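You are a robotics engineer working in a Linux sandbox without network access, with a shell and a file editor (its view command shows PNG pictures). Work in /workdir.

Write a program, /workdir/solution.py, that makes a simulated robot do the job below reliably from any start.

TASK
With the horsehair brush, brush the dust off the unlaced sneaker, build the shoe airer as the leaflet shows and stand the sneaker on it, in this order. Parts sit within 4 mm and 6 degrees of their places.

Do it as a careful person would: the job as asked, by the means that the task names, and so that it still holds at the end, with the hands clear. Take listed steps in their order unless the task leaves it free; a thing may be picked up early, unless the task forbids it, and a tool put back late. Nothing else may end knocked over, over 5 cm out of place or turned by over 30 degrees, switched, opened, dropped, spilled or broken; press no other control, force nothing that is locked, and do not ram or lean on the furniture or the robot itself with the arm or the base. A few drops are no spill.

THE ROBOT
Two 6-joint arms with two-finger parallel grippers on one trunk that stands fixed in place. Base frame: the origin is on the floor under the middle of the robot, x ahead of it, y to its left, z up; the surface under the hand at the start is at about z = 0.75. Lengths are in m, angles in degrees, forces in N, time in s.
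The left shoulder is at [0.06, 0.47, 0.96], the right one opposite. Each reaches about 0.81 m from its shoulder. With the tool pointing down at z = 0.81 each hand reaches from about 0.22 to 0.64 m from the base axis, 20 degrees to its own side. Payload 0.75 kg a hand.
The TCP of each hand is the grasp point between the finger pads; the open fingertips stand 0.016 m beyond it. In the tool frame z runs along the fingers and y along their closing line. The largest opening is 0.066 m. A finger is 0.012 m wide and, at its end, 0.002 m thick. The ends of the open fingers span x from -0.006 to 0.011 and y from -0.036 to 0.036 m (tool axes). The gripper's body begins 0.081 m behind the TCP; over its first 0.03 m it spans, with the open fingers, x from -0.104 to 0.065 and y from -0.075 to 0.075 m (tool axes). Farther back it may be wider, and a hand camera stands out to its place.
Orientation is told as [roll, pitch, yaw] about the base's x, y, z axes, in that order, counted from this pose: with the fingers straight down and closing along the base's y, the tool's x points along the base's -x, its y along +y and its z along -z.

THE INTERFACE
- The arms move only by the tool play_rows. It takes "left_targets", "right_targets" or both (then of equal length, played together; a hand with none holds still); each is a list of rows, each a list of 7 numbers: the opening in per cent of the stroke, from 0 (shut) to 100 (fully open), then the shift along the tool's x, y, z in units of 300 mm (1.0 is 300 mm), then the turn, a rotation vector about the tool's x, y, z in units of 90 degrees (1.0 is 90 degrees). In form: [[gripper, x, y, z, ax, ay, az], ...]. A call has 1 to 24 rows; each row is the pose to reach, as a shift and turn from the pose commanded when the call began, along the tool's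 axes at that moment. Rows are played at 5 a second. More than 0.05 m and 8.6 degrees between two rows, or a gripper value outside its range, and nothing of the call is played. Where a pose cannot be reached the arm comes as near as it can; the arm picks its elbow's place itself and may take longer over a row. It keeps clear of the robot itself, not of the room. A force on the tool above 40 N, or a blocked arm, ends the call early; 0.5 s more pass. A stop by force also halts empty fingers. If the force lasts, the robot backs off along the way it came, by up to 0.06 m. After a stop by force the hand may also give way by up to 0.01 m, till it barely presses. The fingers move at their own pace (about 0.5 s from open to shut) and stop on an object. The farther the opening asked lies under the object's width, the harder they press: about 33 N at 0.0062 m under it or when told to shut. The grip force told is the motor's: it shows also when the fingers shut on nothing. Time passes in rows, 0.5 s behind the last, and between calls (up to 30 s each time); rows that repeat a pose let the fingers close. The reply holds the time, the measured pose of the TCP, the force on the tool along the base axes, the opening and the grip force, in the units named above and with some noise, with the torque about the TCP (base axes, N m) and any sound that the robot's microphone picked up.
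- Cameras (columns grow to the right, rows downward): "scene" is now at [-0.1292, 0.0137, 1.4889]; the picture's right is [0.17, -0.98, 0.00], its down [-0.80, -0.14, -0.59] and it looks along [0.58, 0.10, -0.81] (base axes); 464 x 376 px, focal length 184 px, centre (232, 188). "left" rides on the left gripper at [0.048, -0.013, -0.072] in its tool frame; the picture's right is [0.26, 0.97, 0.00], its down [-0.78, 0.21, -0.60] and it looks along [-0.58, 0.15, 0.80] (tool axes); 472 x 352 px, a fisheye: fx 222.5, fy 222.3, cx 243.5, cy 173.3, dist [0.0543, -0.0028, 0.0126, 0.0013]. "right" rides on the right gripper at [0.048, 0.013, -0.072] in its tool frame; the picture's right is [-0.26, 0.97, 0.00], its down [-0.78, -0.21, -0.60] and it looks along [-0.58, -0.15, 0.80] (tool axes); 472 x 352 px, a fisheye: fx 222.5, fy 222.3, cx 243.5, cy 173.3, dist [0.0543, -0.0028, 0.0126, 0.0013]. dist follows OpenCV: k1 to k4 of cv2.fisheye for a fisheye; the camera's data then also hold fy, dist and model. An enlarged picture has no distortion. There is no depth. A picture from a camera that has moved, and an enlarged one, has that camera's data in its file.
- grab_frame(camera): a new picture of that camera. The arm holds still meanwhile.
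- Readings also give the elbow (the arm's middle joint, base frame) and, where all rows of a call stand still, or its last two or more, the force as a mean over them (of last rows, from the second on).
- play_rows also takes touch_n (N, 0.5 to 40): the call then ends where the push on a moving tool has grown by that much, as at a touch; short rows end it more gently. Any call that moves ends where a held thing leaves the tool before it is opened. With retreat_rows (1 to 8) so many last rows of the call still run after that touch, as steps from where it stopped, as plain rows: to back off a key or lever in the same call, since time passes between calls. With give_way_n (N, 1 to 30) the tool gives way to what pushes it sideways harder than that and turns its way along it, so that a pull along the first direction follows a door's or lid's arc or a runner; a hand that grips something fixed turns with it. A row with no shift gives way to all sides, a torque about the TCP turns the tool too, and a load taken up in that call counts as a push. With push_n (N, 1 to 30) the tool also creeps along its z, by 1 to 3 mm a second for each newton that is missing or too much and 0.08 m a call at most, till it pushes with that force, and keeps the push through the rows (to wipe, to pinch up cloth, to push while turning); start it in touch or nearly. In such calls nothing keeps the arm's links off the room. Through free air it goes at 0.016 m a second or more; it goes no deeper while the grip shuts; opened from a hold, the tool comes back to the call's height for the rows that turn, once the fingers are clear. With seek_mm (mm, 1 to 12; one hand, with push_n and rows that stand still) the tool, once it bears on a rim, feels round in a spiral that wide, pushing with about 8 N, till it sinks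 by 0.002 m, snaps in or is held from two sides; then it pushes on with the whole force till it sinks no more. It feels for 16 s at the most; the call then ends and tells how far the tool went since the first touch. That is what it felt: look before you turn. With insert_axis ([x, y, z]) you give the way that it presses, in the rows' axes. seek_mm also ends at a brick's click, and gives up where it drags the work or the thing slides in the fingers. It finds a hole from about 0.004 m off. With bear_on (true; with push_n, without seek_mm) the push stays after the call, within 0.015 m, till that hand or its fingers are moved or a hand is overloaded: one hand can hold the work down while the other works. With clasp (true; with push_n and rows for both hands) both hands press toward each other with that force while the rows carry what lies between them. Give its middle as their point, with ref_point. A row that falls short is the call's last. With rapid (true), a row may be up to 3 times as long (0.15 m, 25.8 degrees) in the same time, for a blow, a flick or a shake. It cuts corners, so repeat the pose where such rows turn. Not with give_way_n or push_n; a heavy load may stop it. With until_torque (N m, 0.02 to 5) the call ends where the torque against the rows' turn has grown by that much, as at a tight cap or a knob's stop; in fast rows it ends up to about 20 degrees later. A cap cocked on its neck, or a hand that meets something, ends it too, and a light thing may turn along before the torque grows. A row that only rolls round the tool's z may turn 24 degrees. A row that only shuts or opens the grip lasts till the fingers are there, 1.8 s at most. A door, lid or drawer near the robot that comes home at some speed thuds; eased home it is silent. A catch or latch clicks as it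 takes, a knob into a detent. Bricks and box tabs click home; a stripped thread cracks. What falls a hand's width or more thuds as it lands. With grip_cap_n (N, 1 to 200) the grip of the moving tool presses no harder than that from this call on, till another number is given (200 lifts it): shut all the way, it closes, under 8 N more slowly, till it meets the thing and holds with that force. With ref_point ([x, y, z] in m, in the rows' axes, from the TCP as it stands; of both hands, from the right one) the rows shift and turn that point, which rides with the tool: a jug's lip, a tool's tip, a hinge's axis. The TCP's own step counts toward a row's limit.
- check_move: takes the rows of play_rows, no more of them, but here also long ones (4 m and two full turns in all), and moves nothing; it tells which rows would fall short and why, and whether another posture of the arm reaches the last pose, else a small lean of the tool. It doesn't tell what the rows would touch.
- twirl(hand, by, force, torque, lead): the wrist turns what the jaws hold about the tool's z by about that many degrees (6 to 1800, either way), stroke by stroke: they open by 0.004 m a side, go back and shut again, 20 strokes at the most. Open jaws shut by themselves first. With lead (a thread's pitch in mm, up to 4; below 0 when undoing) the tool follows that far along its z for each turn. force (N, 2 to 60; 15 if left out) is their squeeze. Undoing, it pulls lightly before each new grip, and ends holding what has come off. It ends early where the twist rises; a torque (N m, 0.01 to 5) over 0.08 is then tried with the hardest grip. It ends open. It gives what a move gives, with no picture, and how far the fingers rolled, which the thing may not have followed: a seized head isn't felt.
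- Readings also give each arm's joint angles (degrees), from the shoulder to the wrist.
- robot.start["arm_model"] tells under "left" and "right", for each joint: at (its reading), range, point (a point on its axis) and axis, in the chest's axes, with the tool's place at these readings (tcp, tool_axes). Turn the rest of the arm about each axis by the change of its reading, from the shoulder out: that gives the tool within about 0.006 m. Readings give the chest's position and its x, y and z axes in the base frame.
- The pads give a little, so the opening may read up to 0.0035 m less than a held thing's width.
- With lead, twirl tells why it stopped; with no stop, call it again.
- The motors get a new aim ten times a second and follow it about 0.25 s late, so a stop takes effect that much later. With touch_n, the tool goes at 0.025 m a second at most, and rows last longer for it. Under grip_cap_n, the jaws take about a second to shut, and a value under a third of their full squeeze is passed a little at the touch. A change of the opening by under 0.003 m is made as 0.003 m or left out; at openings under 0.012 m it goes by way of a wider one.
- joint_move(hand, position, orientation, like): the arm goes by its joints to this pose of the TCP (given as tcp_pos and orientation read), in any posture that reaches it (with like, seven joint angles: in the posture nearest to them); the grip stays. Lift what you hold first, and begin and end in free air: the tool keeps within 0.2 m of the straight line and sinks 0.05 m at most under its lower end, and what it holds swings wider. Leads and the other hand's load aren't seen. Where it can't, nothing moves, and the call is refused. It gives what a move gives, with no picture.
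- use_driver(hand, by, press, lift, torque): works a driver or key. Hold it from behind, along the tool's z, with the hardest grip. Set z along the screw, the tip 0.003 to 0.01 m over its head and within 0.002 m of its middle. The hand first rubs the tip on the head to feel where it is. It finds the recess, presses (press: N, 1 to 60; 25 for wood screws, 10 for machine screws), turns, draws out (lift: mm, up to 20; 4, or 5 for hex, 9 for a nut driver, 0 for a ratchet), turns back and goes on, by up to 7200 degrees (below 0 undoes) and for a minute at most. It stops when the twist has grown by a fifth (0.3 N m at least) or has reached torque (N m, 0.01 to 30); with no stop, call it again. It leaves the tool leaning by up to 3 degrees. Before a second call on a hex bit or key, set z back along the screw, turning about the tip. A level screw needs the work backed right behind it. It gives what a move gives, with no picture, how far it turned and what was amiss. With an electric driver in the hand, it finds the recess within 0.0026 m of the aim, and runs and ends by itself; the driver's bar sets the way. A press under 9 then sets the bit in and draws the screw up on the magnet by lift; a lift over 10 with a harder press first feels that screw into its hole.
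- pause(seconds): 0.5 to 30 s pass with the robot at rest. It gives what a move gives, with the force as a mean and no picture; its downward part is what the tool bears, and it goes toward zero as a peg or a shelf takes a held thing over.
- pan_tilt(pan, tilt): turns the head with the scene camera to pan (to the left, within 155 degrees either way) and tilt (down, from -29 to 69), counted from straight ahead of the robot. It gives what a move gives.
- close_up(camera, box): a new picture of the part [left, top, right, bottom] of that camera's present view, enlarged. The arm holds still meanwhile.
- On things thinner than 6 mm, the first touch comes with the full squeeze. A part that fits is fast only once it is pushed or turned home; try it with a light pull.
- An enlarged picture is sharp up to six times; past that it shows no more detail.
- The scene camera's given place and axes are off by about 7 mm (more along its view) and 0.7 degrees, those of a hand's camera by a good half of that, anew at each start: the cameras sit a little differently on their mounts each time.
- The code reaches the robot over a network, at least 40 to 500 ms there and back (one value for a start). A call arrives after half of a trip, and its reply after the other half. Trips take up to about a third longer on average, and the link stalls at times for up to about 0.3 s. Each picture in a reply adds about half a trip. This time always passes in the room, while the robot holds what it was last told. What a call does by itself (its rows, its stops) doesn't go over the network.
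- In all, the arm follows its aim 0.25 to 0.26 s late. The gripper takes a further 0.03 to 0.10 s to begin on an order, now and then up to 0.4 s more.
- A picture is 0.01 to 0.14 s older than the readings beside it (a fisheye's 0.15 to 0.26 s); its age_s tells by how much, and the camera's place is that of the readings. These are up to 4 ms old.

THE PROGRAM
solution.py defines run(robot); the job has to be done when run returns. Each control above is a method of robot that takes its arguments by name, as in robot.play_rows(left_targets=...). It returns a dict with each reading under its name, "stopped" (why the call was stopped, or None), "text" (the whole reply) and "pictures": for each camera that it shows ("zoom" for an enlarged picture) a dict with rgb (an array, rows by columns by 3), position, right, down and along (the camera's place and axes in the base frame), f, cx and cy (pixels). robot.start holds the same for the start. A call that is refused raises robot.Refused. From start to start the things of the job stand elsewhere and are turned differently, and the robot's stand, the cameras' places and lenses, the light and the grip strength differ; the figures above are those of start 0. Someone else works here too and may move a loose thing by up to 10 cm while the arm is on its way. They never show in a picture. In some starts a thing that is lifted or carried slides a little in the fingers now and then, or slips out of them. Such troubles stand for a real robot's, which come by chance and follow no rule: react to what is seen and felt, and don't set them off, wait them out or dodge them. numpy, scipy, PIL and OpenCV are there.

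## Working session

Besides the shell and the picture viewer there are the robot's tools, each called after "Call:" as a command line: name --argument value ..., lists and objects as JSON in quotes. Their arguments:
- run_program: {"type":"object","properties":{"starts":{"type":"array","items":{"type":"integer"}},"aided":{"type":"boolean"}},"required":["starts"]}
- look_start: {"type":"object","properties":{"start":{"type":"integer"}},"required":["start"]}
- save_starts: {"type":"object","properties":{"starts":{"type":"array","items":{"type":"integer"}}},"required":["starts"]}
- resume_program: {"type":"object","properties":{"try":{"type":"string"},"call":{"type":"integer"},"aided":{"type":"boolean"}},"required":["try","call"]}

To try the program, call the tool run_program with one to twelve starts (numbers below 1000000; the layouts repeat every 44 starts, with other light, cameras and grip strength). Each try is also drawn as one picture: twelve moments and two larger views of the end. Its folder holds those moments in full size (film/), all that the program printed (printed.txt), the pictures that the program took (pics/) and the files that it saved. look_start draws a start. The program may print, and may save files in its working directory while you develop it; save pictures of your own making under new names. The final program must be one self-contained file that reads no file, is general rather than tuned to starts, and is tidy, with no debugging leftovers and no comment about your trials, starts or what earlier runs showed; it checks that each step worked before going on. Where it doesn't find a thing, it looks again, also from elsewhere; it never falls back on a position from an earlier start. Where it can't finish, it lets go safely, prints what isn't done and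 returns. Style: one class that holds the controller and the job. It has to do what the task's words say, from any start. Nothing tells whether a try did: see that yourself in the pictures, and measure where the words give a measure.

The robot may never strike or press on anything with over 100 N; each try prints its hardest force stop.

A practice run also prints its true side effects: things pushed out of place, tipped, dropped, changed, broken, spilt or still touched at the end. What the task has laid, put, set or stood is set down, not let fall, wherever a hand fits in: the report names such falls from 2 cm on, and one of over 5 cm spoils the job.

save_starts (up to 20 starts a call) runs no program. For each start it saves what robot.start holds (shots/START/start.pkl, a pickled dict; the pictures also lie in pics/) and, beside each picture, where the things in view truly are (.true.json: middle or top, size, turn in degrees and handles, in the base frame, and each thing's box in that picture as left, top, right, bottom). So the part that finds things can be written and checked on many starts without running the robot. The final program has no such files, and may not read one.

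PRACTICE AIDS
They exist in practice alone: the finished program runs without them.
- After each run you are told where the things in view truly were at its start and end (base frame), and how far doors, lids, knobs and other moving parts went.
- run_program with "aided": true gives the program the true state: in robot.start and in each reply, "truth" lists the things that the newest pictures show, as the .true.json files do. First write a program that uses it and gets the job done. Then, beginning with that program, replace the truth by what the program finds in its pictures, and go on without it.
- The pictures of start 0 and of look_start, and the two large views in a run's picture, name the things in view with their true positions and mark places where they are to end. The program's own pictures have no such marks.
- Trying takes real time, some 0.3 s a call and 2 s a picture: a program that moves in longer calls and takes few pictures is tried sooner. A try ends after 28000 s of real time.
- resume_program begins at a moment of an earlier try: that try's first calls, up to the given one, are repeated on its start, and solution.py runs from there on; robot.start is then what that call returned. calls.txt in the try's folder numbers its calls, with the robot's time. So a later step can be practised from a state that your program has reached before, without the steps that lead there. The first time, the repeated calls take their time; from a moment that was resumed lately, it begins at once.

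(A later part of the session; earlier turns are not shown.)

```bash
cd /workdir; cat src/f_kinds.py src/g_control.py
```

```text
# ---------------------------------------------------------------- how the things are found and held

FINGERTIP = shift(4.2 * MM, 0, 17.9 * MM)


def rolled(angle, height):
    return shift(z=height * MM) @ spin(x=angle) @ shift(z=-height * MM)


def resting(shape, at):
    """A pose raised or lowered till the shape touches the ground."""
    return shift(z=-apply(at, shape.corners)[:, 2].min()) @ at


def leaning(shape, height, angles):
    """A thing rolled onto an edge, as a slanting hand takes or leaves it; each pose with a cost."""
    return [((angle / 10) ** 2, resting(shape, rolled(angle, height))) for angle in angles]


def rolled_back(lean, width):
    """How far the brush has failed to roll with a slanting hand. It holds the fingers wider then."""
    askew = np.interp(width / MM, (39.2, 41.3, 43.7), (0, 8, 22))
    return rolled(-np.clip(turn_of(lean)[0] / DEG, -askew, askew), 32)


def grasps_along(site, jaws, offsets, tilts=range(-40, 41, 10), leans=((0, np.eye(4)),), flips=(0, 0)):
    """Tool poses that close across a site's x axis with the fingertips at it. jaws tells in mm how
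    far the fingers are open round the thing, between which widths they are on it, and how far they
    reach down its sides. flips is the cost of having the camera behind the fingers and ahead."""
    gape, narrowest, widest, depth = np.array(jaws) * MM
    return [Record(key=object(), gape=gape, widths=(narrowest, widest), depth=depth, leans=leans,
                   cost=abs(offset) / 40 + (tilt / 25) ** 2 + flips[flip],
                   at=site @ shift(offset * MM, 0, 5 * MM * math.sin(abs(tilt) * DEG))
                   @ spin(y=tilt) @ spin(z=180 * flip) @ DOWN @ inverse(FINGERTIP))
            for offset, tilt, flip in itertools.product(offsets, tilts, (0, 1))]


def sideways(middle, beyond, jaws, offsets):
    """Grasps of a thing that lies on either side, with the fingertips some mm beyond its middle."""
    return [grasp for roll in (90, -90)
            for grasp in grasps_along(middle @ spin(x=roll) @ shift(z=-beyond * MM), jaws, offsets)]


def pinches(side, x, tilts, cost=0):
    """Grasps of the wall beside the sneaker's ankle, on its right (-1) or its left side (1)."""
    wall = shift(x * MM, side * 38 * MM, 60 * MM) @ spin(x=8.5 * side, z=8.5 * side)
    return grasps_along(wall, (36, 4, 21, 32), [0], tilts,
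                        leaning(SNEAKER[0], 76, np.arange(0, 29, 7) * -side),
                        (cost + 1 - side, cost + 1 + side))


def backed_off(tool, height):
    """A tool's pose raised by some height in the plane of its fingers."""
    way = (0, 0, 1) - tool[2, 1] * tool[:3, 1]
    return shift(*way * height / way[2]) @ tool


# Beside the robot's platform there is room only for the thin ends of the fingers.
SIDE_GRASPS = [grasp for z, jaws, offsets, cost in ((34, (26, 4, 13, 35), (-15, 0), 0),
                                                    (45, (18, 4, 13, 24), (-3,), 3))
               for grasp in grasps_along(shift(z=z * MM) @ spin(z=90), jaws, offsets,
                                         range(-30, 31, 10), flips=(cost, cost))]
HEEL_STOP_SITE, HEEL_STOP_JAWS = shift(z=20 * MM), (38, 11, 20, 22)
BRUSH_SITE, BRUSH_JAWS = shift(z=18 * MM), (58, 34, 45, 24)
BRUSH_LEANS = leaning(BRUSH[1], 32, (0, -8, 8, -16, 16, -22, 22))
BRUSH_ON_SIDE = sideways(shift(z=20.8 * MM), 6, (62, 25, 47, 26), (-32, 32))
BRUSH_ON_BACK = grasps_along(shift(z=36 * MM) @ spin(x=180), (58, 34, 45, 36), (-30, 30))
# For brushing it is held at the end that works, where a push has no leverage on the grip. Its
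# other end is on the camera's side.
BRUSHING_GRASPS = [grasp for grasp in grasps_along(BRUSH_SITE, BRUSH_JAWS, (-38, 38), (-12, -3, 6), BRUSH_LEANS[:3])
                   if grasp.at[0, 0] * grasp.at[0, 3] < 0]
PINCHES = {side: pinches(side, -66, [-10]) for side in (-1, 1)}

# A search goes by grain and yaws, after a fall also by rests; sharpness is the share of the edges
# that a good fit meets. A toppled thing is lifted by one of its rescues, and the other hand has it
# upright by one of its takings. play: how it may shift in the fingers. slack: how far from its
# place it may end.
FIXTURE_KIND = dict(sharpness=0.9, grain=4 * MM, yaws=range(-45, 46, 5), rests=[])
PART_KIND = dict(play=spread([1.5, 0.2, 1], [0.5, 2, 0.4]), slack=4 * MM)
SIDE_KIND = dict(PART_KIND, sharpness=0.85, grain=3 * MM, yaws=range(0, 360, 4),
                 rests=[spin(y=angle) for angle in (0, 30, -30, 60, -60, 90, -90)],
                 rescues=sideways(shift(0, 44 * MM, 27.3 * MM) @ spin(z=90), 1.7, (66, 49, 59, 8), [0]),
                 grasps=SIDE_GRASPS, takings=SIDE_GRASPS)
SLAT_KIND = dict(PART_KIND, sharpness=0.92, grain=2 * MM, yaws=range(0, 180, 4), rescues=[], takings=[],
                 rests=[spin(x=roll, y=pitch) for roll, pitch in ((0, 0), (0, 18), (0, -18), (25, 0), (-25, 0))],
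                 grasps=grasps_along(shift(z=3.5 * MM), (27, 11, 20, 12), range(-26, 27, 13),
                                     leans=leaning(SLAT, 9, (0, -10, 10, -20, 20))))
HEEL_STOP_KIND = dict(SLAT_KIND, sharpness=0.85, rests=[spin(x=angle) for angle in (0, 30, -30, 60, -60, 90)],
                      rescues=sideways(shift(z=21 * MM), 4, (56, 37, 47, 12), (-38, 38)),
                      takings=grasps_along(HEEL_STOP_SITE, HEEL_STOP_JAWS, (-24, 24)),
                      grasps=grasps_along(HEEL_STOP_SITE, HEEL_STOP_JAWS, range(-26, 27, 13),
                                          leans=leaning(HEEL_STOP, 28, (0, -15, 15, -24, 24, -30, 30))))
BRUSH_KIND = dict(sharpness=0.98, grain=3 * MM, yaws=range(0, 180, 8), slack=8 * MM,
                  rests=[spin(x=angle) for angle in (0, 90, -90, 180)],
                  rescues=BRUSH_ON_SIDE + BRUSH_ON_BACK,
                  takings=grasps_along(BRUSH_SITE, BRUSH_JAWS, (-26, 26)),
                  grasps=grasps_along(BRUSH_SITE, BRUSH_JAWS, range(-24, 25, 12), range(-50, 51, 10), BRUSH_LEANS),
                  play=spread([1.5, 0.6, 1.5], [2.5, 3, 1]))
SNEAKER_KIND = dict(sharpness=0.58, grain=4 * MM, yaws=range(0, 360, 8), rests=[spin()], slack=9 * MM,
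                    rescues=[], takings=[],
                    grasps=sum((PINCHES[side] + pinches(side, -82, (0, 10, 20), 3) for side in (-1, 1)), []),
                    play=spread([1.5, 0.3, 1.2], [3, 3, 2]))


# ---------------------------------------------------------------- places

def tipped(y, z, angle):
    """A side with its high end tipped down, from that end's shift in millimetres."""
    return shift(0, (y - 124.8) * MM, z * MM) @ spin(x=angle) @ shift(y=124.8 * MM)


# The ways into a place, as poses seen from it. A side is hardly shorter than its slot: one end
# goes in first and slides up to the slot's end, then the other end comes down.
LAY_DOWN = [shift(z=12 * MM), shift(z=-4 * MM)]
BACK_IN = [shift(x * MM, 0, z * MM) for x, z in ((7, 14), (4, 3), (1, -3))]
DROP_IN = [shift(z=z * MM) for z in (21, 14, 14, -2.5)]
SLIDE_IN = [tipped(*step) for step in ((5, 23, 3), (5, 17, 3), (5, 7, 3), (-2, 7, 3), (-2, 7, 3),
                                       (-2, 7, 3), (-2, 6, 0), (0, -2.5, 0))]


def make_place(at, parent, entry=LAY_DOWN, cost=0):
    return frame(at, parent, entry=entry, cost=cost)


def has_hold(arm):
    return arm.grasp.widths[0] < arm.width < arm.grasp.widths[1]


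def toppled(thing):
    return world(thing)[2, 2] < 0.7


def loosened(hold):
    """Whether a load has turned or slid so far in the fingers that it needs a new grasp."""
    slide = gap(FINGERTIP, hold @ FINGERTIP)
    return norm(slide[:3]) > 12 * MM or norm(slide[3:]) > 26 * DEG


def sits(thing, places, share=1):
    return any(misplaced(thing, world(place)).max() < share * thing.slack for place in places)


# ---------------------------------------------------------------- the dusty part of the sneaker

def upper_at(along, up):
    """Points on the sneaker's upper. along counts the stations from the heel by the right side
    round the toe; up is 0 at the sole, 1 at half height, 2 at the top and 3 on the middle line."""
    rings = SNEAKER_RINGS[1:] * MM
    loop = np.concatenate([rings[..., [0, 1, 3]], rings[:, ::-1, [0, 2, 3]]], 1)
    grid = np.concatenate([loop, (loop[-1:] + loop[-1:, ::-1]) / 2 + (0, 0, 2 * MM)])
    where = np.broadcast_arrays(np.expand_dims(up, -1), np.expand_dims(along, -1), range(3))
    return ndimage.map_coordinates(grid, where, order=1, mode='grid-wrap')


def make_patch(side, along, up):
    """A part of the upper: points for lengthwise strokes that rise and fall over it, its axes
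    (along, up and out), and spots to watch."""
    u, v = 11.5 + side * (11.5 - np.mean(along)), np.mean(up)
    length, height = np.ptp(along) / 2, np.ptp(up) / 2
    ahead = unit(upper_at(u + 0.7, v) - upper_at(u - 0.7, v))
    out = unit(np.cross(ahead, upper_at(u, v + 0.45) - upper_at(u, v - 0.45)))
    phases, shares = np.arange(18) * math.tau / 18, np.linspace(-1, 1, 8)
    return Record(key=object(), side=side, gain=0, axes=np.array([ahead, np.cross(out, ahead), out]).T,
                  points=upper_at(u + length * np.cos(3 * phases), v + height * np.sin(phases + 0.35)),
                  spots=upper_at(u + 0.7 * length * shares, v + 1.2 * height * shares[:, None]))


def make_patches():
    """Two rows of patches from heel to toe on either side. All of the heel goes with the right."""
    low, high = (0.35, 0.85), (1.3, 1.75)
    heel = [make_patch(-1, along, up) for along in ((-2.5, -0.7), (-0.3, 1.5)) for up in (low, high)]
    return heel + [make_patch(side, along, up) for side in (-1, 1) for along, up in (
        ((1.9, 3.3), low), ((1.9, 3.3), high), ((3.5, 4.8), low), ((3.5, 4.7), high),
        ((5.0, 6.2), low), ((4.85, 5.95), high), ((6.4, 7.6), low), ((6.0, 7.1), high),
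        ((7.8, 9.1), (0.45, 1.05)), ((7.2, 8.4), (1.4, 1.75)), ((9.0, 10.7), (0.85, 1.45)),
        ((8.0, 9.6), (1.9, 2.5)))]


def brush_poses(patch, end):
    """Poses of the brush across a patch's strokes, with a corner at one end of its bristles at the
    origin and the rest slanting away; each with a cost. Strokes along the brush would turn it in
    the fingers."""
    for roll, pitch, yaw in itertools.product((-23, 23), (19, 11, 4), (0, -30, 30)):
        at = pose(axes=patch.axes) @ spin(roll, pitch * end, 90 * end + yaw)
        corner = min(BRUSH[1].corners, key=lambda corner: apply(at, corner) @ patch.axes[:, 2])
        yield Record(cost=((19 - pitch) / 9) ** 2 + abs(yaw) / 25, at=at @ shift(*-corner))


# ---------------------------------------------------------------- the controller and the job

PARKED = {'left': shift(0.28, 0.66, 1.08) @ spin(z=40) @ DOWN,
          'right': shift(0.33, -0.55, 1.13) @ spin(z=-40) @ DOWN}
ON_TABLE, ASLANT = spread([3, 3, 0], [0, 0, 2]), spread(3, 5)
LENGTHWISE = spread([14, 0.3, 0], 0)  # a bar's few end points alone tell where it is along its length
# Offsets of the brush from a patch: before and after a rub, and the farthest, with their points.
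STAND_OFF = np.array([0, 0, 45]) * MM
STROKE_ENDS = [(3, np.array([0, 6, -13]) * MM), (12, np.array([0, 0, -13]) * MM)]
HEAD_DOUBT = spread([4, 4, 10], 0.45)
MOUNT_DOUBT = spread([3, 3, 5], 0.3)


class ShoeCare:
    """The controller and the job. A step that goes wrong raises RuntimeError."""

    def __init__(self, robot):
        self.robot = robot
        self.arms = [make_arm(robot.start, name) for name in ('left', 'right')]
        self.head = frame()
        self.board = make_thing('board', BOARD, CLEATS, **FIXTURE_KIND)
        self.foot = make_thing('foot', FOOT, **FIXTURE_KIND)
        self.sides = [make_thing('side', SIDE, **SIDE_KIND) for _ in range(2)]
        self.heel_stop = make_thing('heel stop', HEEL_STOP, **HEEL_STOP_KIND)
        self.slats = [make_thing('slat', SLAT, **SLAT_KIND) for _ in range(5)]
        self.brush = make_thing('brush', *BRUSH, **BRUSH_KIND)
        self.sneaker = make_thing('sneaker', *SNEAKER, **SNEAKER_KIND)
        self.table, self.platform = frame(shape=TABLE), frame(shape=PLATFORM)
        self.room = [self.table, self.platform, frame(shape=SHOULDERS)]
        self.known, self.lost = [], []
        self.patches = make_patches()
        self.dusty = list(self.patches)
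        self.pans = itertools.cycle((0, 15, -15))
        self.grasp, self.shunned = None, []
        self.moving = False
        self.read(robot.start)

    # ------------------------------------------------------------ moving

    def read(self, reply):
        for arm in self.arms:
            arm.width = reply[arm.name + '_gripper_width']
            arm.joints, before = np.array(reply[arm.name + '_joint angles'])[JOINTS] * DEG, arm.joints
            if norm(arm.joints - before) < 1:
                arm.joints = before
            set_joints(arm, reading(reply, arm.name))

    def partner(self, arm):
        return self.arms[arm is self.arms[0]]

    def drive(self, arm, path):
        """Play postures as rows, each with its lead."""
        start, old_trail = arm.joints, arm.trail
        bias = arm.aim - start - lead(arm, start, old_trail)
        place, trail, aims = start, old_trail, []
        for joints in path:
            moves = np.abs(joints - place) > 0.04 * DEG
            place, trail = np.where(moves, joints, place), np.where(moves, np.sign(joints - place), trail)
            if not aims and np.abs(trail - old_trail).max() > 1:
                aims.append(start + bias + lead(arm, start, trail))
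            aims.append(place + bias + lead(arm, place, trail))
        self.play(arm, aims)
        arm.trail = trail

    def play(self, arm, aims):
        """Send the motors' aims as rows that aren't too long, and keep track of what is commanded."""
        chain = [arm.aim]
        for aim in aims:
            step = gap(forward(arm, chain[-1])[0], forward(arm, aim)[0])
            count = 1 + int(max(norm(step[:3]) / 0.047, norm(step[3:]) / 0.14))
            chain += list(np.linspace(chain[-1], aim, count + 1)[1:])
        for first in range(1, len(chain), 24):
            part, start = chain[first:first + 24], arm.joints
            back = inverse(forward(arm, arm.aim)[0])
            steps = [gap(np.eye(4), back @ forward(arm, aim)[0]) for aim in part]
            rows = [[100 * arm.opening / STROKE, *step[:3] / 0.3, *step[3:] / (90 * DEG)]
                    for step in steps]
            reply = self.robot.play_rows(**{arm.name + '_targets': np.array(rows).tolist()})
            self.read(reply)
            self.moving = True
            if reply['stopped']:
                arm.trail = np.sign(arm.joints - start)
                arm.aim = arm.joints + lead(arm, arm.joints, arm.trail)
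                raise RuntimeError('the %s hand was stopped' % arm.name)
            arm.aim = part[-1]

    def go(self, arm, *corners, pace=8 * MM):
        """Take the tool along straight lines through poses. Returns the posture planned for the last."""
        path = path_through(arm, arm.joints, corners, pace)
        if path is None:
            raise RuntimeError('a pose is out of the %s hand\'s reach' % arm.name)
        self.drive(arm, path)
        return path[-1]

    def lift(self, arm, height, pace=8 * MM):
        self.go(arm, drawn_in(arm, shift(z=height) @ arm.tool.at), pace=pace)

    def settle(self, arm):
        """Take the lead out of the motors' aim, so that an arm which is to stay doesn't creep on."""
        self.play(arm, [arm.aim - FRICTION * arm.trail])
        arm.trail = np.zeros(6)

    def grip(self, arm, opening, rows=3):
        arm.opening = opening
        self.play(arm, [arm.aim] * rows)

    def clearance(self, arm, joints, width, spared=(), enough=25 * MM):
        """The least gap between an arm, with what it holds, and all else. The fingers and their
        load may come near the spared things."""
        set_body(arm, joints, width)
        load = arm.held.parts if arm.held else []
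        moving = arm.body + [arm.pod] + load
        others = [other for other in self.in_sight() if other not in moving]
        (low, high), (other_low, other_high) = bounds_of(moving), bounds_of(others)
        apart = np.maximum(low[:, None] - other_high, other_low - high[:, None]).max(2)
        for i, j in np.argwhere(apart < enough):
            if enough > 0 and not (others[j] in spared and moving[i] in arm.fingers + load):
                enough = distance(moving[i], others[j], enough)
        set_body(arm, arm.joints, arm.width)
        return enough

    def route(self, arm, target, margins=(0, 20 * MM, 2 * MM)):
        """Postures that lead up, across and down to a pose, as low as these legs keep their
        margins; or None."""
        start, width = arm.tool.at, arm.width if arm.held else arm.opening
        lowest, highest = sorted((start[2, 3], target[2, 3]))
        for level in np.arange(min(highest, lowest + 0.06), 1.2, 0.02):
            path = [arm.joints]
            corners = [drawn_in(arm, shift(z=max(level - end[2, 3], 0)) @ end) for end in (start, target)]
            for corner, margin in zip(corners + [target], margins):
                leg = path_through(arm, path[-1], [corner], 35 * MM)
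                if leg is None or margin and any(self.clearance(arm, joints, width, (), margin) < margin
                                                 for joints in leg + path[-1:]):
                    break
                path += leg
            else:
                return path[1:]
        return None

    def travel(self, arm, target):
        for margins in ((2, 20, 2), (2, 6, 2), (0, 20, 2), (0, 4, 1)):
            path = self.route(arm, target, np.array(margins) * MM)
            if path:
                return self.drive(arm, eased(arm, path))
        raise RuntimeError('no free way for the %s hand' % arm.name)

    def park(self, arm):
        """Take a hand out of the other one's way and out of the scene camera's view."""
        if norm(gap(arm.tool.at, PARKED[arm.name])[:3]) > 0.04:
            self.travel(arm, PARKED[arm.name])
```

```bash
cd /workdir; cat src/h_see.py; cat src/z_run.py
```

```text
    # ------------------------------------------------------------ looking

    def steady(self):
        """Let the arms come to rest, for a picture is older than the readings beside it."""
        if self.moving:
            self.read(self.robot.pause(seconds=0.5))
            self.moving = False

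    def hand_view(self, arm):
        self.steady()
        picture = self.robot.grab_frame(camera=arm.name)['pictures'][arm.name]
        set_joints(arm, camera_pose(picture) @ inverse(arm.mount))
        return make_view(picture, arm.camera)

    def head_view(self, points):
        """The scene camera's enlarged picture of some points."""
        pixels = project(self.overview, points)[0]
        size = np.array(self.overview.rgb.shape[1::-1])
        half = size * np.clip((np.ptp(pixels, axis=0) / size).max(), 1 / 6, 0.99) / 2
        middle = np.clip((pixels.min(0) + pixels.max(0)) / 2, half, size - half)
        reply = self.robot.close_up(camera='scene', box=np.r_[middle - half, middle + half].tolist())
        return make_view(reply['pictures']['zoom'], self.head)

    def view_of(self, thing, margin=10 * MM):
        corners = apply(world(thing), thing.corners)
        return self.head_view(np.vstack([corners + step for step in block((-1, 1), (-1, 1), (0, 1)) / MM * margin]))

    def in_sight(self):
        return (self.room + [part for thing in self.known for part in thing.parts]
                + [part for arm in self.arms for part in arm.body])

    def measure(self, views, things, loose, arm=None, least=0.6, wider=1, tries=24):
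        """Fit the loose frames, and an arm's tool, to the views, with their doubts made wider.
        Tells whether enough of each thing's edges were met; if not, nothing changes."""
        free = [(node, wider * scale) for node, scale in loose]
        if arm:
            rates, doubt = tool_rates(arm), arm.doubt + 0.02 * (wider - 1) * np.diag(ERRORS ** 2)
            free.append((arm.tool, np.linalg.cholesky(rates @ doubt @ rates.T)))
        homes = [node.at for node, _ in free]
        wanted = [part for other in self.known for part in other.parts] + (arm.fingers if arm else [])
        result = fit(views, self.in_sight(), wanted, free, math.ceil(tries * wider))
        for thing, most in zip(things, (result.support + 0.1, 1)):
            own = [part in thing.parts for part in wanted]
            share = result.met[own].sum() / max(result.count[own].sum(), 20)
            if min(share, most) < least * thing.sharpness:
                for (node, _), home in zip(free, homes):
                    node.at = home
                return False
        if arm:
            arm.doubt = doubt
            learn(arm, result.doubt[-1])
        return True

    def calibrate_camera(self, arm):
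        """Find how the hand's camera sits on its mount, from the fingers at two openings."""
        views = []
        for opening in (STROKE / 3, STROKE):
            self.grip(arm, opening, 5)
            views.append(self.hand_view(arm))
            for part in arm.body[:4]:
                views[-1].own.append(frame(inverse(arm.tool.at) @ world(part), arm.tool, part.shape))
        fingers = views[0].own[:2] + views[1].own[:2]
        fits = []
        for x, y in ((0, 0), (0, 4), (0, -4), (4, 0), (-4, 0)):
            arm.camera.at = arm.mount @ shift(x * MM, y * MM)
            for tries in (64, 1):
                result = fit(views, [self.table], fingers, [(arm.camera, MOUNT_DOUBT)], tries)
            fits.append((result.met.sum() / max(result.count.sum(), 20), arm.camera.at))
        share, arm.camera.at = max(fits, key=lambda pair: pair[0])
        if share < 0.6:
            raise RuntimeError('the %s camera does not show its fingers' % arm.name)

    def calibrate_arm(self, arm):
        """Learn the errors of an arm's readings from views of the foot in unlike postures."""
        side, seen = math.copysign(1, arm.points[0, 1]), 0
        for roll, pitch, yaw in ((0, 0, 0), (-35, 0, 70), (0, -35, -50), (-15, 15, -20), (-15, -15, 30)):
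            target = drawn_in(arm, world(self.foot) @ shift(0, 0, 0.17)
                              @ spin(side * roll, pitch) @ spin(z=side * yaw) @ DOWN)
            if self.route(arm, target):
                self.travel(arm, target)
                seen += self.measure([self.hand_view(arm)], [self.foot], [], arm, 0.75, tries=96)
            if seen == 3:
                return self.park(arm)
        raise RuntimeError('the %s hand does not see the foot' % arm.name)

    def survey(self):
        """Find the board with the foot and the sides, and with them the scene camera's place. If the
        edge of the robot's platform is near enough to show beside them, measure that too."""
        self.read(self.robot.pan_tilt(pan=next(self.pans), tilt=55))
        picture = self.robot.grab_frame(camera='scene')['pictures']['scene']
        self.head.at = camera_pose(picture)
        self.overview = make_view(picture, self.head)
        self.foot.parent, self.foot.at = None, shift(0.42, 0.05, BOARD_TOP)
        places = search(self.overview, [frame(shape=TABLE), frame(self.foot.at, None, BOARD), self.foot],
                        self.foot, (0.2, 0.35), 5 * MM, range(-12, 13, 4), 3)
        self.known = [self.board, self.foot] + self.sides
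        for thing, x, y in zip(self.known[1:], (0, -0.05, 0.05), (0, 0.275, 0.275)):
            thing.parent, thing.at = self.board, shift(x, y)
        for _, self.board.at in places:
            views = [self.head_view(apply(self.board.at, block((-130, 130), (y - 160, y + 160), (0, 50))))
                     for y in (280, 0, -280)]
            loose = [(self.board, spread([8, 8, 0], [0, 0, 1])), (self.head, HEAD_DOUBT)]
            loose += [(thing, spread([1, 1.5, 0], [0, 0, 0.3])) for thing in self.known[1:]]
            if self.measure(views, [self.foot], loose, tries=64):
                fit(views, self.in_sight(), [self.platform], [(self.platform, spread([8, 0, 0], [0, 0, 0.8]))], 96)
                self.room[3:] = [frame(None, self.board, KEEP_OUT)]
                return
        self.known = []
        raise RuntimeError('the board with the foot was not found')

    def ground(self, thing, eye):
        """Move a thing along the line of sight to the lowest place where it is in nothing else, or
        would be after a nudge."""
        corners = apply(thing.at, thing.corners)
        ray = (eye - corners.mean(0)) / (eye - corners.mean(0))[2]
        thing.at = shift(*ray * (TABLE_TOP - corners[:, 2].min())) @ thing.at
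        supports = [part for other in self.known for part in other.parts]
        for _ in range(50):
            for x, y in np.array([(0, 0), (5, 0), (-5, 0), (0, 5), (0, -5)]) * MM:
                if all(distance(frame(shift(x, y) @ thing.at, None, part.shape), other, 0) > -1.2 * MM
                       for other in supports for part in thing.parts[:2]):
                    return
            thing.at = shift(*ray * 2 * MM) @ thing.at

    def spot(self, view, group, centre, extent, fallen):
        """Search a view for like things that are not known; for fallen ones also aslant and
        toppled. Those found become known; the others are returned."""
        like, eye = group[0], world(view.camera)[:3, 3]
        probe = make_thing(like.name, *(part.shape for part in like.parts))
        things, places = self.in_sight() + probe.parts, []

        def is_new():
            return not any(in_line(eye, probe, other) for other in self.known
                           if other not in (self.board, self.foot))

        for rest, doubt, doubtful in [(spin(), ON_TABLE, 0)] + [(rest, ASLANT, 0.08) for rest in like.rests] * fallen:
            probe.at = shift(*centre[:2], (TABLE_TOP + BOARD_TOP) / 2) @ resting(probe, rest)
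            for _, probe.at in search(view, things, probe, extent, like.grain, like.yaws, 3 + 2 * len(group)):
                if not is_new():
                    continue
                for scale, tries in ((2 * doubt, 32), (LENGTHWISE, 48), (doubt, 8), (doubt, 1)):
                    self.ground(probe, eye)
                    result = fit([view], things, probe.parts, [(probe, scale)], tries)
                in_full = len(visible_edges(view, probe.parts, probe.parts).points)
                share = result.met.sum() / max(result.count.sum(), 0.5 * in_full, 20) / like.sharpness - doubtful
                if min(share, result.support / like.sharpness) > 0.75:
                    score = search(view, things, probe, (0, 0), like.grain, [0], 1)[0][0]
                    places.append((share + score, probe.at))
        missing = list(group)
        for _, probe.at in sorted(places, key=lambda place: -place[0]):
            if missing and is_new():
                thing = missing.pop(0)
                flip = like.yaws.stop == 180 and world(thing)[:3, 0] @ probe.at[:3, 0] < 0
                thing.parent, thing.at = None, probe.at @ spin(z=180 * flip)
                self.known.append(thing)
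        return missing

    def views_from_hands(self, centre):
        """Pictures of a spot from each empty hand that can get above it."""
        for arm in sorted(self.arms, key=lambda arm: norm(arm.points[1] - centre)):
            target = drawn_in(arm, shift(centre[0] - 0.03, centre[1], TABLE_TOP + 0.22) @ DOWN)
            if not arm.held and norm(target[:2, 3] - centre[:2]) < 0.22 and self.route(arm, target):
                arm.opening = STROKE
                self.travel(arm, target)
                view = self.hand_view(arm)
                self.park(arm)
                yield view

    def find(self, group, centre, extent, fallen=False):
        """Find like things round a centre, else anywhere on and behind the board: with the scene
        camera, and with the hands' cameras."""
        self.known = [thing for thing in self.known if thing not in group]
        tiles = apply(world(self.board), list(itertools.product((0, 0.22), (-0.33, -0.11, 0.11, 0.33), [0])))
        tiles = [(tile, (0.13, 0.13)) for tile in tiles[norm(tiles - centre).argsort()]]
        looks = [(False, centre, extent), (True, centre, extent)]
        looks += [(False, *tile) for tile in tiles] + [(True, *tile) for tile in tiles[:3]]
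        for by_hand, middle, extent in looks:
            reach = np.array(extent) + np.abs(group[0].shape.corners).max()
            middle = np.r_[middle[:2], TABLE_TOP]
            for view in self.views_from_hands(middle) if by_hand else [
                    self.head_view(middle + block((-1, 1), (-1, 1), (0, 1)) / MM * (*reach, 0.03))]:
                group = self.spot(view, group, middle, extent, fallen)
                if not group:
                    return
        raise RuntimeError('the %s was not found' % group[0].name)

    def forget(self, thing):
        """Have a thing that no hand holds searched for anew."""
        if all(arm.held is not thing for arm in self.arms):
            attach(thing, None)
            self.known.remove(thing)
            self.lost.append(thing)

    def refresh(self, thing):
        """Measure a thing that no hand holds, and search for it if it isn't where it was. The
        parts of the airer hide each other, so less of them has to show."""
        if thing in self.known:
            view = self.view_of(thing, 20 * MM)
            tests = [(0.75, 1), (0.75, 3.5)] + [(0.5, 0.3, 1)] * hangs_on(thing, self.foot)
            if any(self.measure([view], [thing], [(thing, ON_TABLE)], None, *test) for test in tests):
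                return
        self.find([thing], world(thing)[:3, 3], (0.12, 0.12), fallen=True)


def run(robot):
    ShoeCare(robot).work()
```

```bash
cd /workdir; cat src/i_handle.py
```

```text
    # ------------------------------------------------------------ places

    def slot(self, k, cost=0):
        return [make_place(shift((2 * k - 1) * SLOT_X, 0, SLOT_FLOOR), self.foot, SLIDE_IN, cost)]

    def notch(self, k):
        """Where a bar lies in a pair of notches, either way round."""
        ends = [apply(inverse(world(self.foot)) @ world(side), np.r_[0, NOTCHES[k]] * MM)
                for side in self.sides]
        yaw = math.atan2(*(ends[1] - ends[0])[1::-1]) / DEG
        middle = shift(0, (ends[0][1] + ends[1][1]) / 2, SLOT_FLOOR + NOTCHES[k][1] * MM)
        return [make_place(middle @ spin(z=yaw + flip), self.foot, DROP_IN) for flip in (0, 180)]

    def perch(self):
        """Where the sneaker stands: toe up the slope of the slats, heel at the heel stop."""
        return [make_place(shift(0, -33.6 * MM, 72.9 * MM) @ spin(y=-7.85, z=-90), self.foot, BACK_IN)]

    def brush_places(self):
        """Where the brush was, and near enough to that for a hand that hardly reaches."""
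        home = world(self.brush.home)
        return self.vacant(self.brush, [
            make_place(shift(x, y) @ home, None, [step @ lean for step in LAY_DOWN],
                       cost + math.hypot(x, y) / 0.01)
            for x, y in ((0, 0), (-0.012, 0), (-0.025, 0), (-0.015, -0.02), (-0.015, 0.02))
            for cost, lean in BRUSH_LEANS[:5]])

    def shelves(self, thing):
        """Where a thing may wait for another hand or another grasp."""
        if thing is self.sneaker:
            return self.vacant(thing, [
                make_place(shift(x, y, TABLE_TOP - BOARD_TOP) @ spin(z=yaw), self.board, cost=5 * (x - y + 0.05))
                for x in (0.19, 0.22) for y in (0.14, 0.18, 0.22) for yaw in (-105, -90, -75, 75, 90, 105)])
        if thing is self.brush:
            return self.vacant(thing, [make_place(shift(0, y, SLOT_FLOOR) @ spin(z=yaw), self.foot)
                                       for y in (-0.06, 0, 0.06) for yaw in (-110, -90, -70, 70, 90, 110)],
                               [self.board, self.foot])
        if thing in self.sides:
            return self.slot(self.sides.index(thing), cost=5)
        flat = [make_place(shift(-0.02, -0.175) @ spin(z=yaw), self.board) for yaw in (0, 180)]
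        return self.vacant(thing, flat + [place for k in range(1, 6) for place in self.notch(k)],
                           [self.board] + self.sides)

    def vacant(self, thing, places, supports=()):
        """The places at which a thing is clear of all others, and of the brush's own place."""
        others = [other for other in self.known if other is not thing and other not in supports]
        if self.brush.home and thing is not self.brush:
            others.append(frame(None, self.brush.home, self.brush.shape))
        return [place for place in places if all(
            distance(frame(None, place, part.shape), other, 9 * MM) > 8 * MM
            for part in thing.parts[:2] for other in others)]

    # ------------------------------------------------------------ planning

    def strain(self, arm, thing, grasp, at, taking=False):
        """The cost of having a hand open round a thing at a pose; infinite if it can't be there.
        In taking it, the hand has to keep clear of the thing, too."""
        tool = at @ grasp.at
        above = backed_off(tool, 0.045)
        joints = joints_for(arm, tool) if within_reach(arm, tool) and within_reach(arm, above) else None
        if joints is None or leeway(arm, joints) < 6 * DEG or joints_for(arm, above) is None:
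            return math.inf
        before = arm.held, thing.parent, thing.at
        arm.held, thing.parent, thing.at = None, None, at if taking else shift(z=-1)
        room = self.clearance(arm, joints, grasp.gape, [self.table, self.board] + thing.parts, 15 * MM)
        arm.held, thing.parent, thing.at = before
        if room < 2 * MM:
            return math.inf
        return 30 * MM / room - 2 + max(0, stretch(arm, tool) - 0.57) / 0.015 + abs(joints[5]) / 2

    def holds(self, thing, start, arms, grasps):
        """The ways to get hold of a thing at a pose, or where it is if none is given. Each comes
        with the least that it can cost, the cheapest first."""
        for arm in arms:
            if start is None and arm.held is thing:
                return [(0, arm, Record(at=inverse(arm.hold.at @ thing.at), gape=arm.grasp.gape, leans=[]))]
        free = [arm for arm in arms if arm.held is None or arm.held is thing]
        return sorted(((grasp.cost + 2 * self.shunned.count(grasp), arm, grasp)
                       for arm in free for grasp in (thing.grasps if grasps is None else grasps)), key=lambda way: way[0])

    def plan(self, thing, places, arms, grasps=None, start=None):
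        """The cheapest way for one hand to take a thing to one of some places, or just to take it."""
        best = Record(cost=math.inf, place=None)
        holds, start = self.holds(thing, start, arms, grasps), world(thing) if start is None else start
        goals = [(place, world(place) @ place.entry[-1])
                 for place in sorted(places, key=COST) if place.cost < math.inf]
        for least, arm, grasp in holds:
            near = [(place, goal) for place, goal in goals if within_reach(arm, goal @ grasp.at)]
            if places and not (near and least + near[0][0].cost < best.cost - 0.5):
                continue
            cost, lean = math.inf if grasp.leans else 0, None
            for more, tilt in grasp.leans:
                if least + more < min(cost, best.cost - 0.5):
                    total = least + more + self.strain(arm, thing, grasp, start @ tilt, taking=True)
                    cost, lean = (total, tilt) if total < cost else (cost, lean)
            for place, goal in near or [(None, None)]:
                total = cost
                if place and cost + place.cost < best.cost - 0.5:
                    total += place.cost + self.strain(arm, thing, grasp, goal)
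                    total += norm(turn_of(goal @ inverse(start))) / 3
                elif place:
                    break
                if total < best.cost:
                    best = Record(cost=total, arm=arm, grasp=grasp, lean=lean, place=place)
        return best

    # ------------------------------------------------------------ handling

    def watch(self, arm, thing):
        """Measure a thing that a hand is about to take."""
        self.steady()
        view = self.view_of(thing, 40 * MM) if thing is self.sneaker else self.hand_view(arm)
        level = spread([2, 2, 0.3], [0.2, 0.2, 1.5])
        tests = [(level, 0.68, 1), (level, 0.72, 3)] if world(thing)[2, 2] > 0.9995 else [(ASLANT, 0.72, 1)]
        if not any(self.measure([view], [thing], [(thing, doubt)], arm, *test)
                   for doubt, *test in tests + [(ASLANT, 0.75, 2)]):
            self.forget(thing)
            raise RuntimeError('the %s is not where it was' % thing.name)

    def watch_load(self, arm, place=None):
        """Measure how a thing sits in the fingers, and where the hand and the airer are.
        Returns the last picture."""
        thing = arm.held
        self.steady()
        self.check_load(arm)
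        views = [] if thing is self.sneaker else [self.hand_view(arm)]
        if place or thing in (self.sneaker, self.brush):
            views.append(self.view_of(thing, 30 * MM if place else 5 * MM))
        things, loose = [thing], [(arm.hold, thing.play)]
        if place and place.parent is self.foot:
            things.append(self.foot)
            loose.append((self.foot, spread([1, 1, 0], [0, 0, 0.4])))
        hold = arm.hold.at
        guesses = [(0, 1)] + [(swing, 4) for swing in (0, 20, -20, 40, -40)]
        for least, count in ((0.75, 6), (0.62, 6), (0.52, 2)):
            for swing, wider in guesses[:count]:
                arm.hold.at = spin(y=swing) @ hold
                if self.measure(views, things, loose, arm, least, wider):
                    return views[-1]
        raise RuntimeError('the %s has shifted in the fingers' % thing.name)

    def check_load(self, arm):
        if not has_hold(arm):
            raise RuntimeError('the %s is not in the fingers' % arm.held.name)

    def tool_for(self, arm, at):
        """The tool's pose that brings a hand's load to a pose."""
        return at @ inverse(arm.hold.at @ arm.held.at)

    def pick(self, thing, way):
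        """Take a thing from where it lies, or from the other hand."""
        arm, grasp, other = way.arm, way.grasp, self.partner(way.arm)
        self.grasp, arm.grasp, arm.opening = grasp, grasp, grasp.gape

        def above(height):
            return backed_off(world(thing) @ way.lean @ grasp.at, height)

        self.travel(arm, drawn_in(arm, above(grasp.depth + 0.03)))
        self.watch(arm, thing)
        self.go(arm, above(grasp.depth + 0.008), pace=10 * MM)
        self.watch(arm, thing)
        self.go(arm, above(grasp.depth + 0.002), above(0), pace=6 * MM)
        if norm(gap(arm.tool.at, above(0))[:3]) > 3 * MM:
            self.go(arm, above(0))
        if norm(gap(arm.tool.at, above(0))[:3]) < 6 * MM:
            # The fingers centre the thing between them; what is off along their faces stays.
            arm.hold.at = moved(np.eye(4), gap(np.eye(4), inverse(arm.tool.at) @ above(0)) * (1, 0, 1, 0, 1, 0))
            self.grip(arm, 0, 2)
        if not has_hold(arm):
            self.withdraw(arm)
            self.forget(thing)
            raise RuntimeError('the fingers did not close on the %s' % thing.name)
        back = rolled_back(way.lean, arm.width) if thing is self.brush else np.eye(4)
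        axes = pose(axes=world(thing)[:3, :3])
        arm.origin = make_place(thing.at, thing.parent, [axes.T @ step @ axes @ way.lean @ back for step in DROP_IN])
        arm.held, thing.parent, thing.at = thing, arm.hold, inverse(grasp.at) @ back
        thing.home = thing.home or arm.origin
        if other.held is thing:
            arm.origin, other.held = other.origin, None
            self.withdraw(other)
        self.lift(arm, 0.03)
        self.check_load(arm)

    def put(self, arm, place):
        """Lower the load into a place, and let go once it is down."""
        thing = arm.held

        def way_in(aside=0):
            return [self.tool_for(arm, world(place) @ shift(aside, aside) @ step) for step in place.entry]

        self.travel(arm, drawn_in(arm, shift(z=0.025) @ way_in()[0]))
        for aside in np.array([0, 0, 1, -1, 0, 1.8, -1.8]) * MM:
            self.watch_load(arm, place)
            self.go(arm, way_in(aside)[0])
            self.watch_load(arm, place)
            self.go(arm, *way_in(aside)[1:], pace=3.5 * MM)
            self.watch_load(arm, place)
            if misplaced(thing, world(place) @ place.entry[-1])[2] < 1.8 * thing.slack:
                return self.release(arm, place)
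            self.lift(arm, 0.03)
        raise RuntimeError('the %s does not go into its place' % thing.name)

    def withdraw(self, arm):
        self.grip(arm, arm.grasp.gape)
        self.go(arm, drawn_in(arm, backed_off(arm.tool.at, arm.grasp.depth + 0.02)), pace=10 * MM)
        self.park(arm)

    def release(self, arm, place):
        thing, arm.held = arm.held, None
        thing.parent, thing.at = place.parent, place.at
        self.withdraw(arm)
        self.refresh(thing)

    def carry(self, thing, way):
        if way.cost == math.inf:
            self.shunned.append(thing)
            raise RuntimeError('no hand can take the %s where it is to go' % thing.name)
        if way.arm.held is not thing:
            self.pick(thing, way)
        if way.place:
            self.put(way.arm, way.place)

    def relay(self, thing, places, arms, grasps=None):
        """The cheapest way to a shelf from which one of the given hands can take a thing on."""
        shelves = self.shelves(thing)
        for shelf in shelves:
            shelf.cost += 4 + self.plan(thing, places, arms, grasps, world(shelf)).cost
        return self.plan(thing, shelves, self.arms) if shelves else Record(cost=math.inf)

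    def hand_over(self, giver, grasps):
        """Hold a load aslant between the arms and take it with the other hand, which is returned."""
        thing, taker, best = giver.held, self.partner(giver), Record(cost=math.inf)
        self.watch_load(giver)
        for x, y, heading, lean in itertools.product((0.3, 0.4), (-0.08, 0.08), range(0, 360, 30), (-45, 45)):
            tool = shift(x, y, 0.93) @ spin(x=lean, z=heading) @ DOWN
            joints = joints_for(giver, tool) if within_reach(giver, tool) else None
            if joints is not None and self.clearance(giver, joints, giver.width) > 20 * MM:
                set_body(giver, joints, giver.width)
                way = self.plan(thing, [], [taker], grasps, world(thing))
                set_body(giver, giver.joints, giver.width)
                way.cost, way.tool = way.cost + effort(giver, joints), tool
                best = min(best, way, key=COST)
        if best.cost < math.inf:
            self.travel(giver, best.tool)
            self.settle(giver)
            self.watch_load(giver)
        self.carry(thing, best)
        return taker

    def stand_up(self, thing, places):
        """Take a toppled thing to one of some places: from hand to hand, a quarter turn each time."""
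        takings = {arm.name: [grasp for grasp in thing.takings if any(
            self.strain(arm, thing, grasp, world(place) @ place.entry[-1]) < math.inf for place in places)]
            for arm in self.arms}
        way = self.plan(thing, [], [self.partner(arm) for arm in self.arms if takings[arm.name]], thing.rescues)
        self.carry(thing, way)
        arm = self.hand_over(way.arm, BRUSH_ON_SIDE) if way.grasp in BRUSH_ON_BACK else way.arm
        arm = self.hand_over(arm, takings[self.partner(arm).name])
        self.watch_load(arm)
        self.carry(thing, self.plan(thing, places, [arm]))

    def bring(self, thing, places, arms, grasps=None):
        """Take a thing to one of some places, or with none given just take it; by way of a shelf
        if one grasp can hardly do that."""
        if all(arm.held is not thing for arm in self.arms):
            self.refresh(thing)
            if toppled(thing):
                self.stand_up(thing, places + self.shelves(thing))
                if sits(thing, places):
                    return None
        way = self.plan(thing, places, arms, grasps)
        relay = self.relay(thing, places, arms, grasps) if way.cost > 10 else way
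        if relay.cost < way.cost:
            self.carry(thing, relay)
            way = self.plan(thing, places, arms, grasps)
        self.carry(thing, way)
        return way
```

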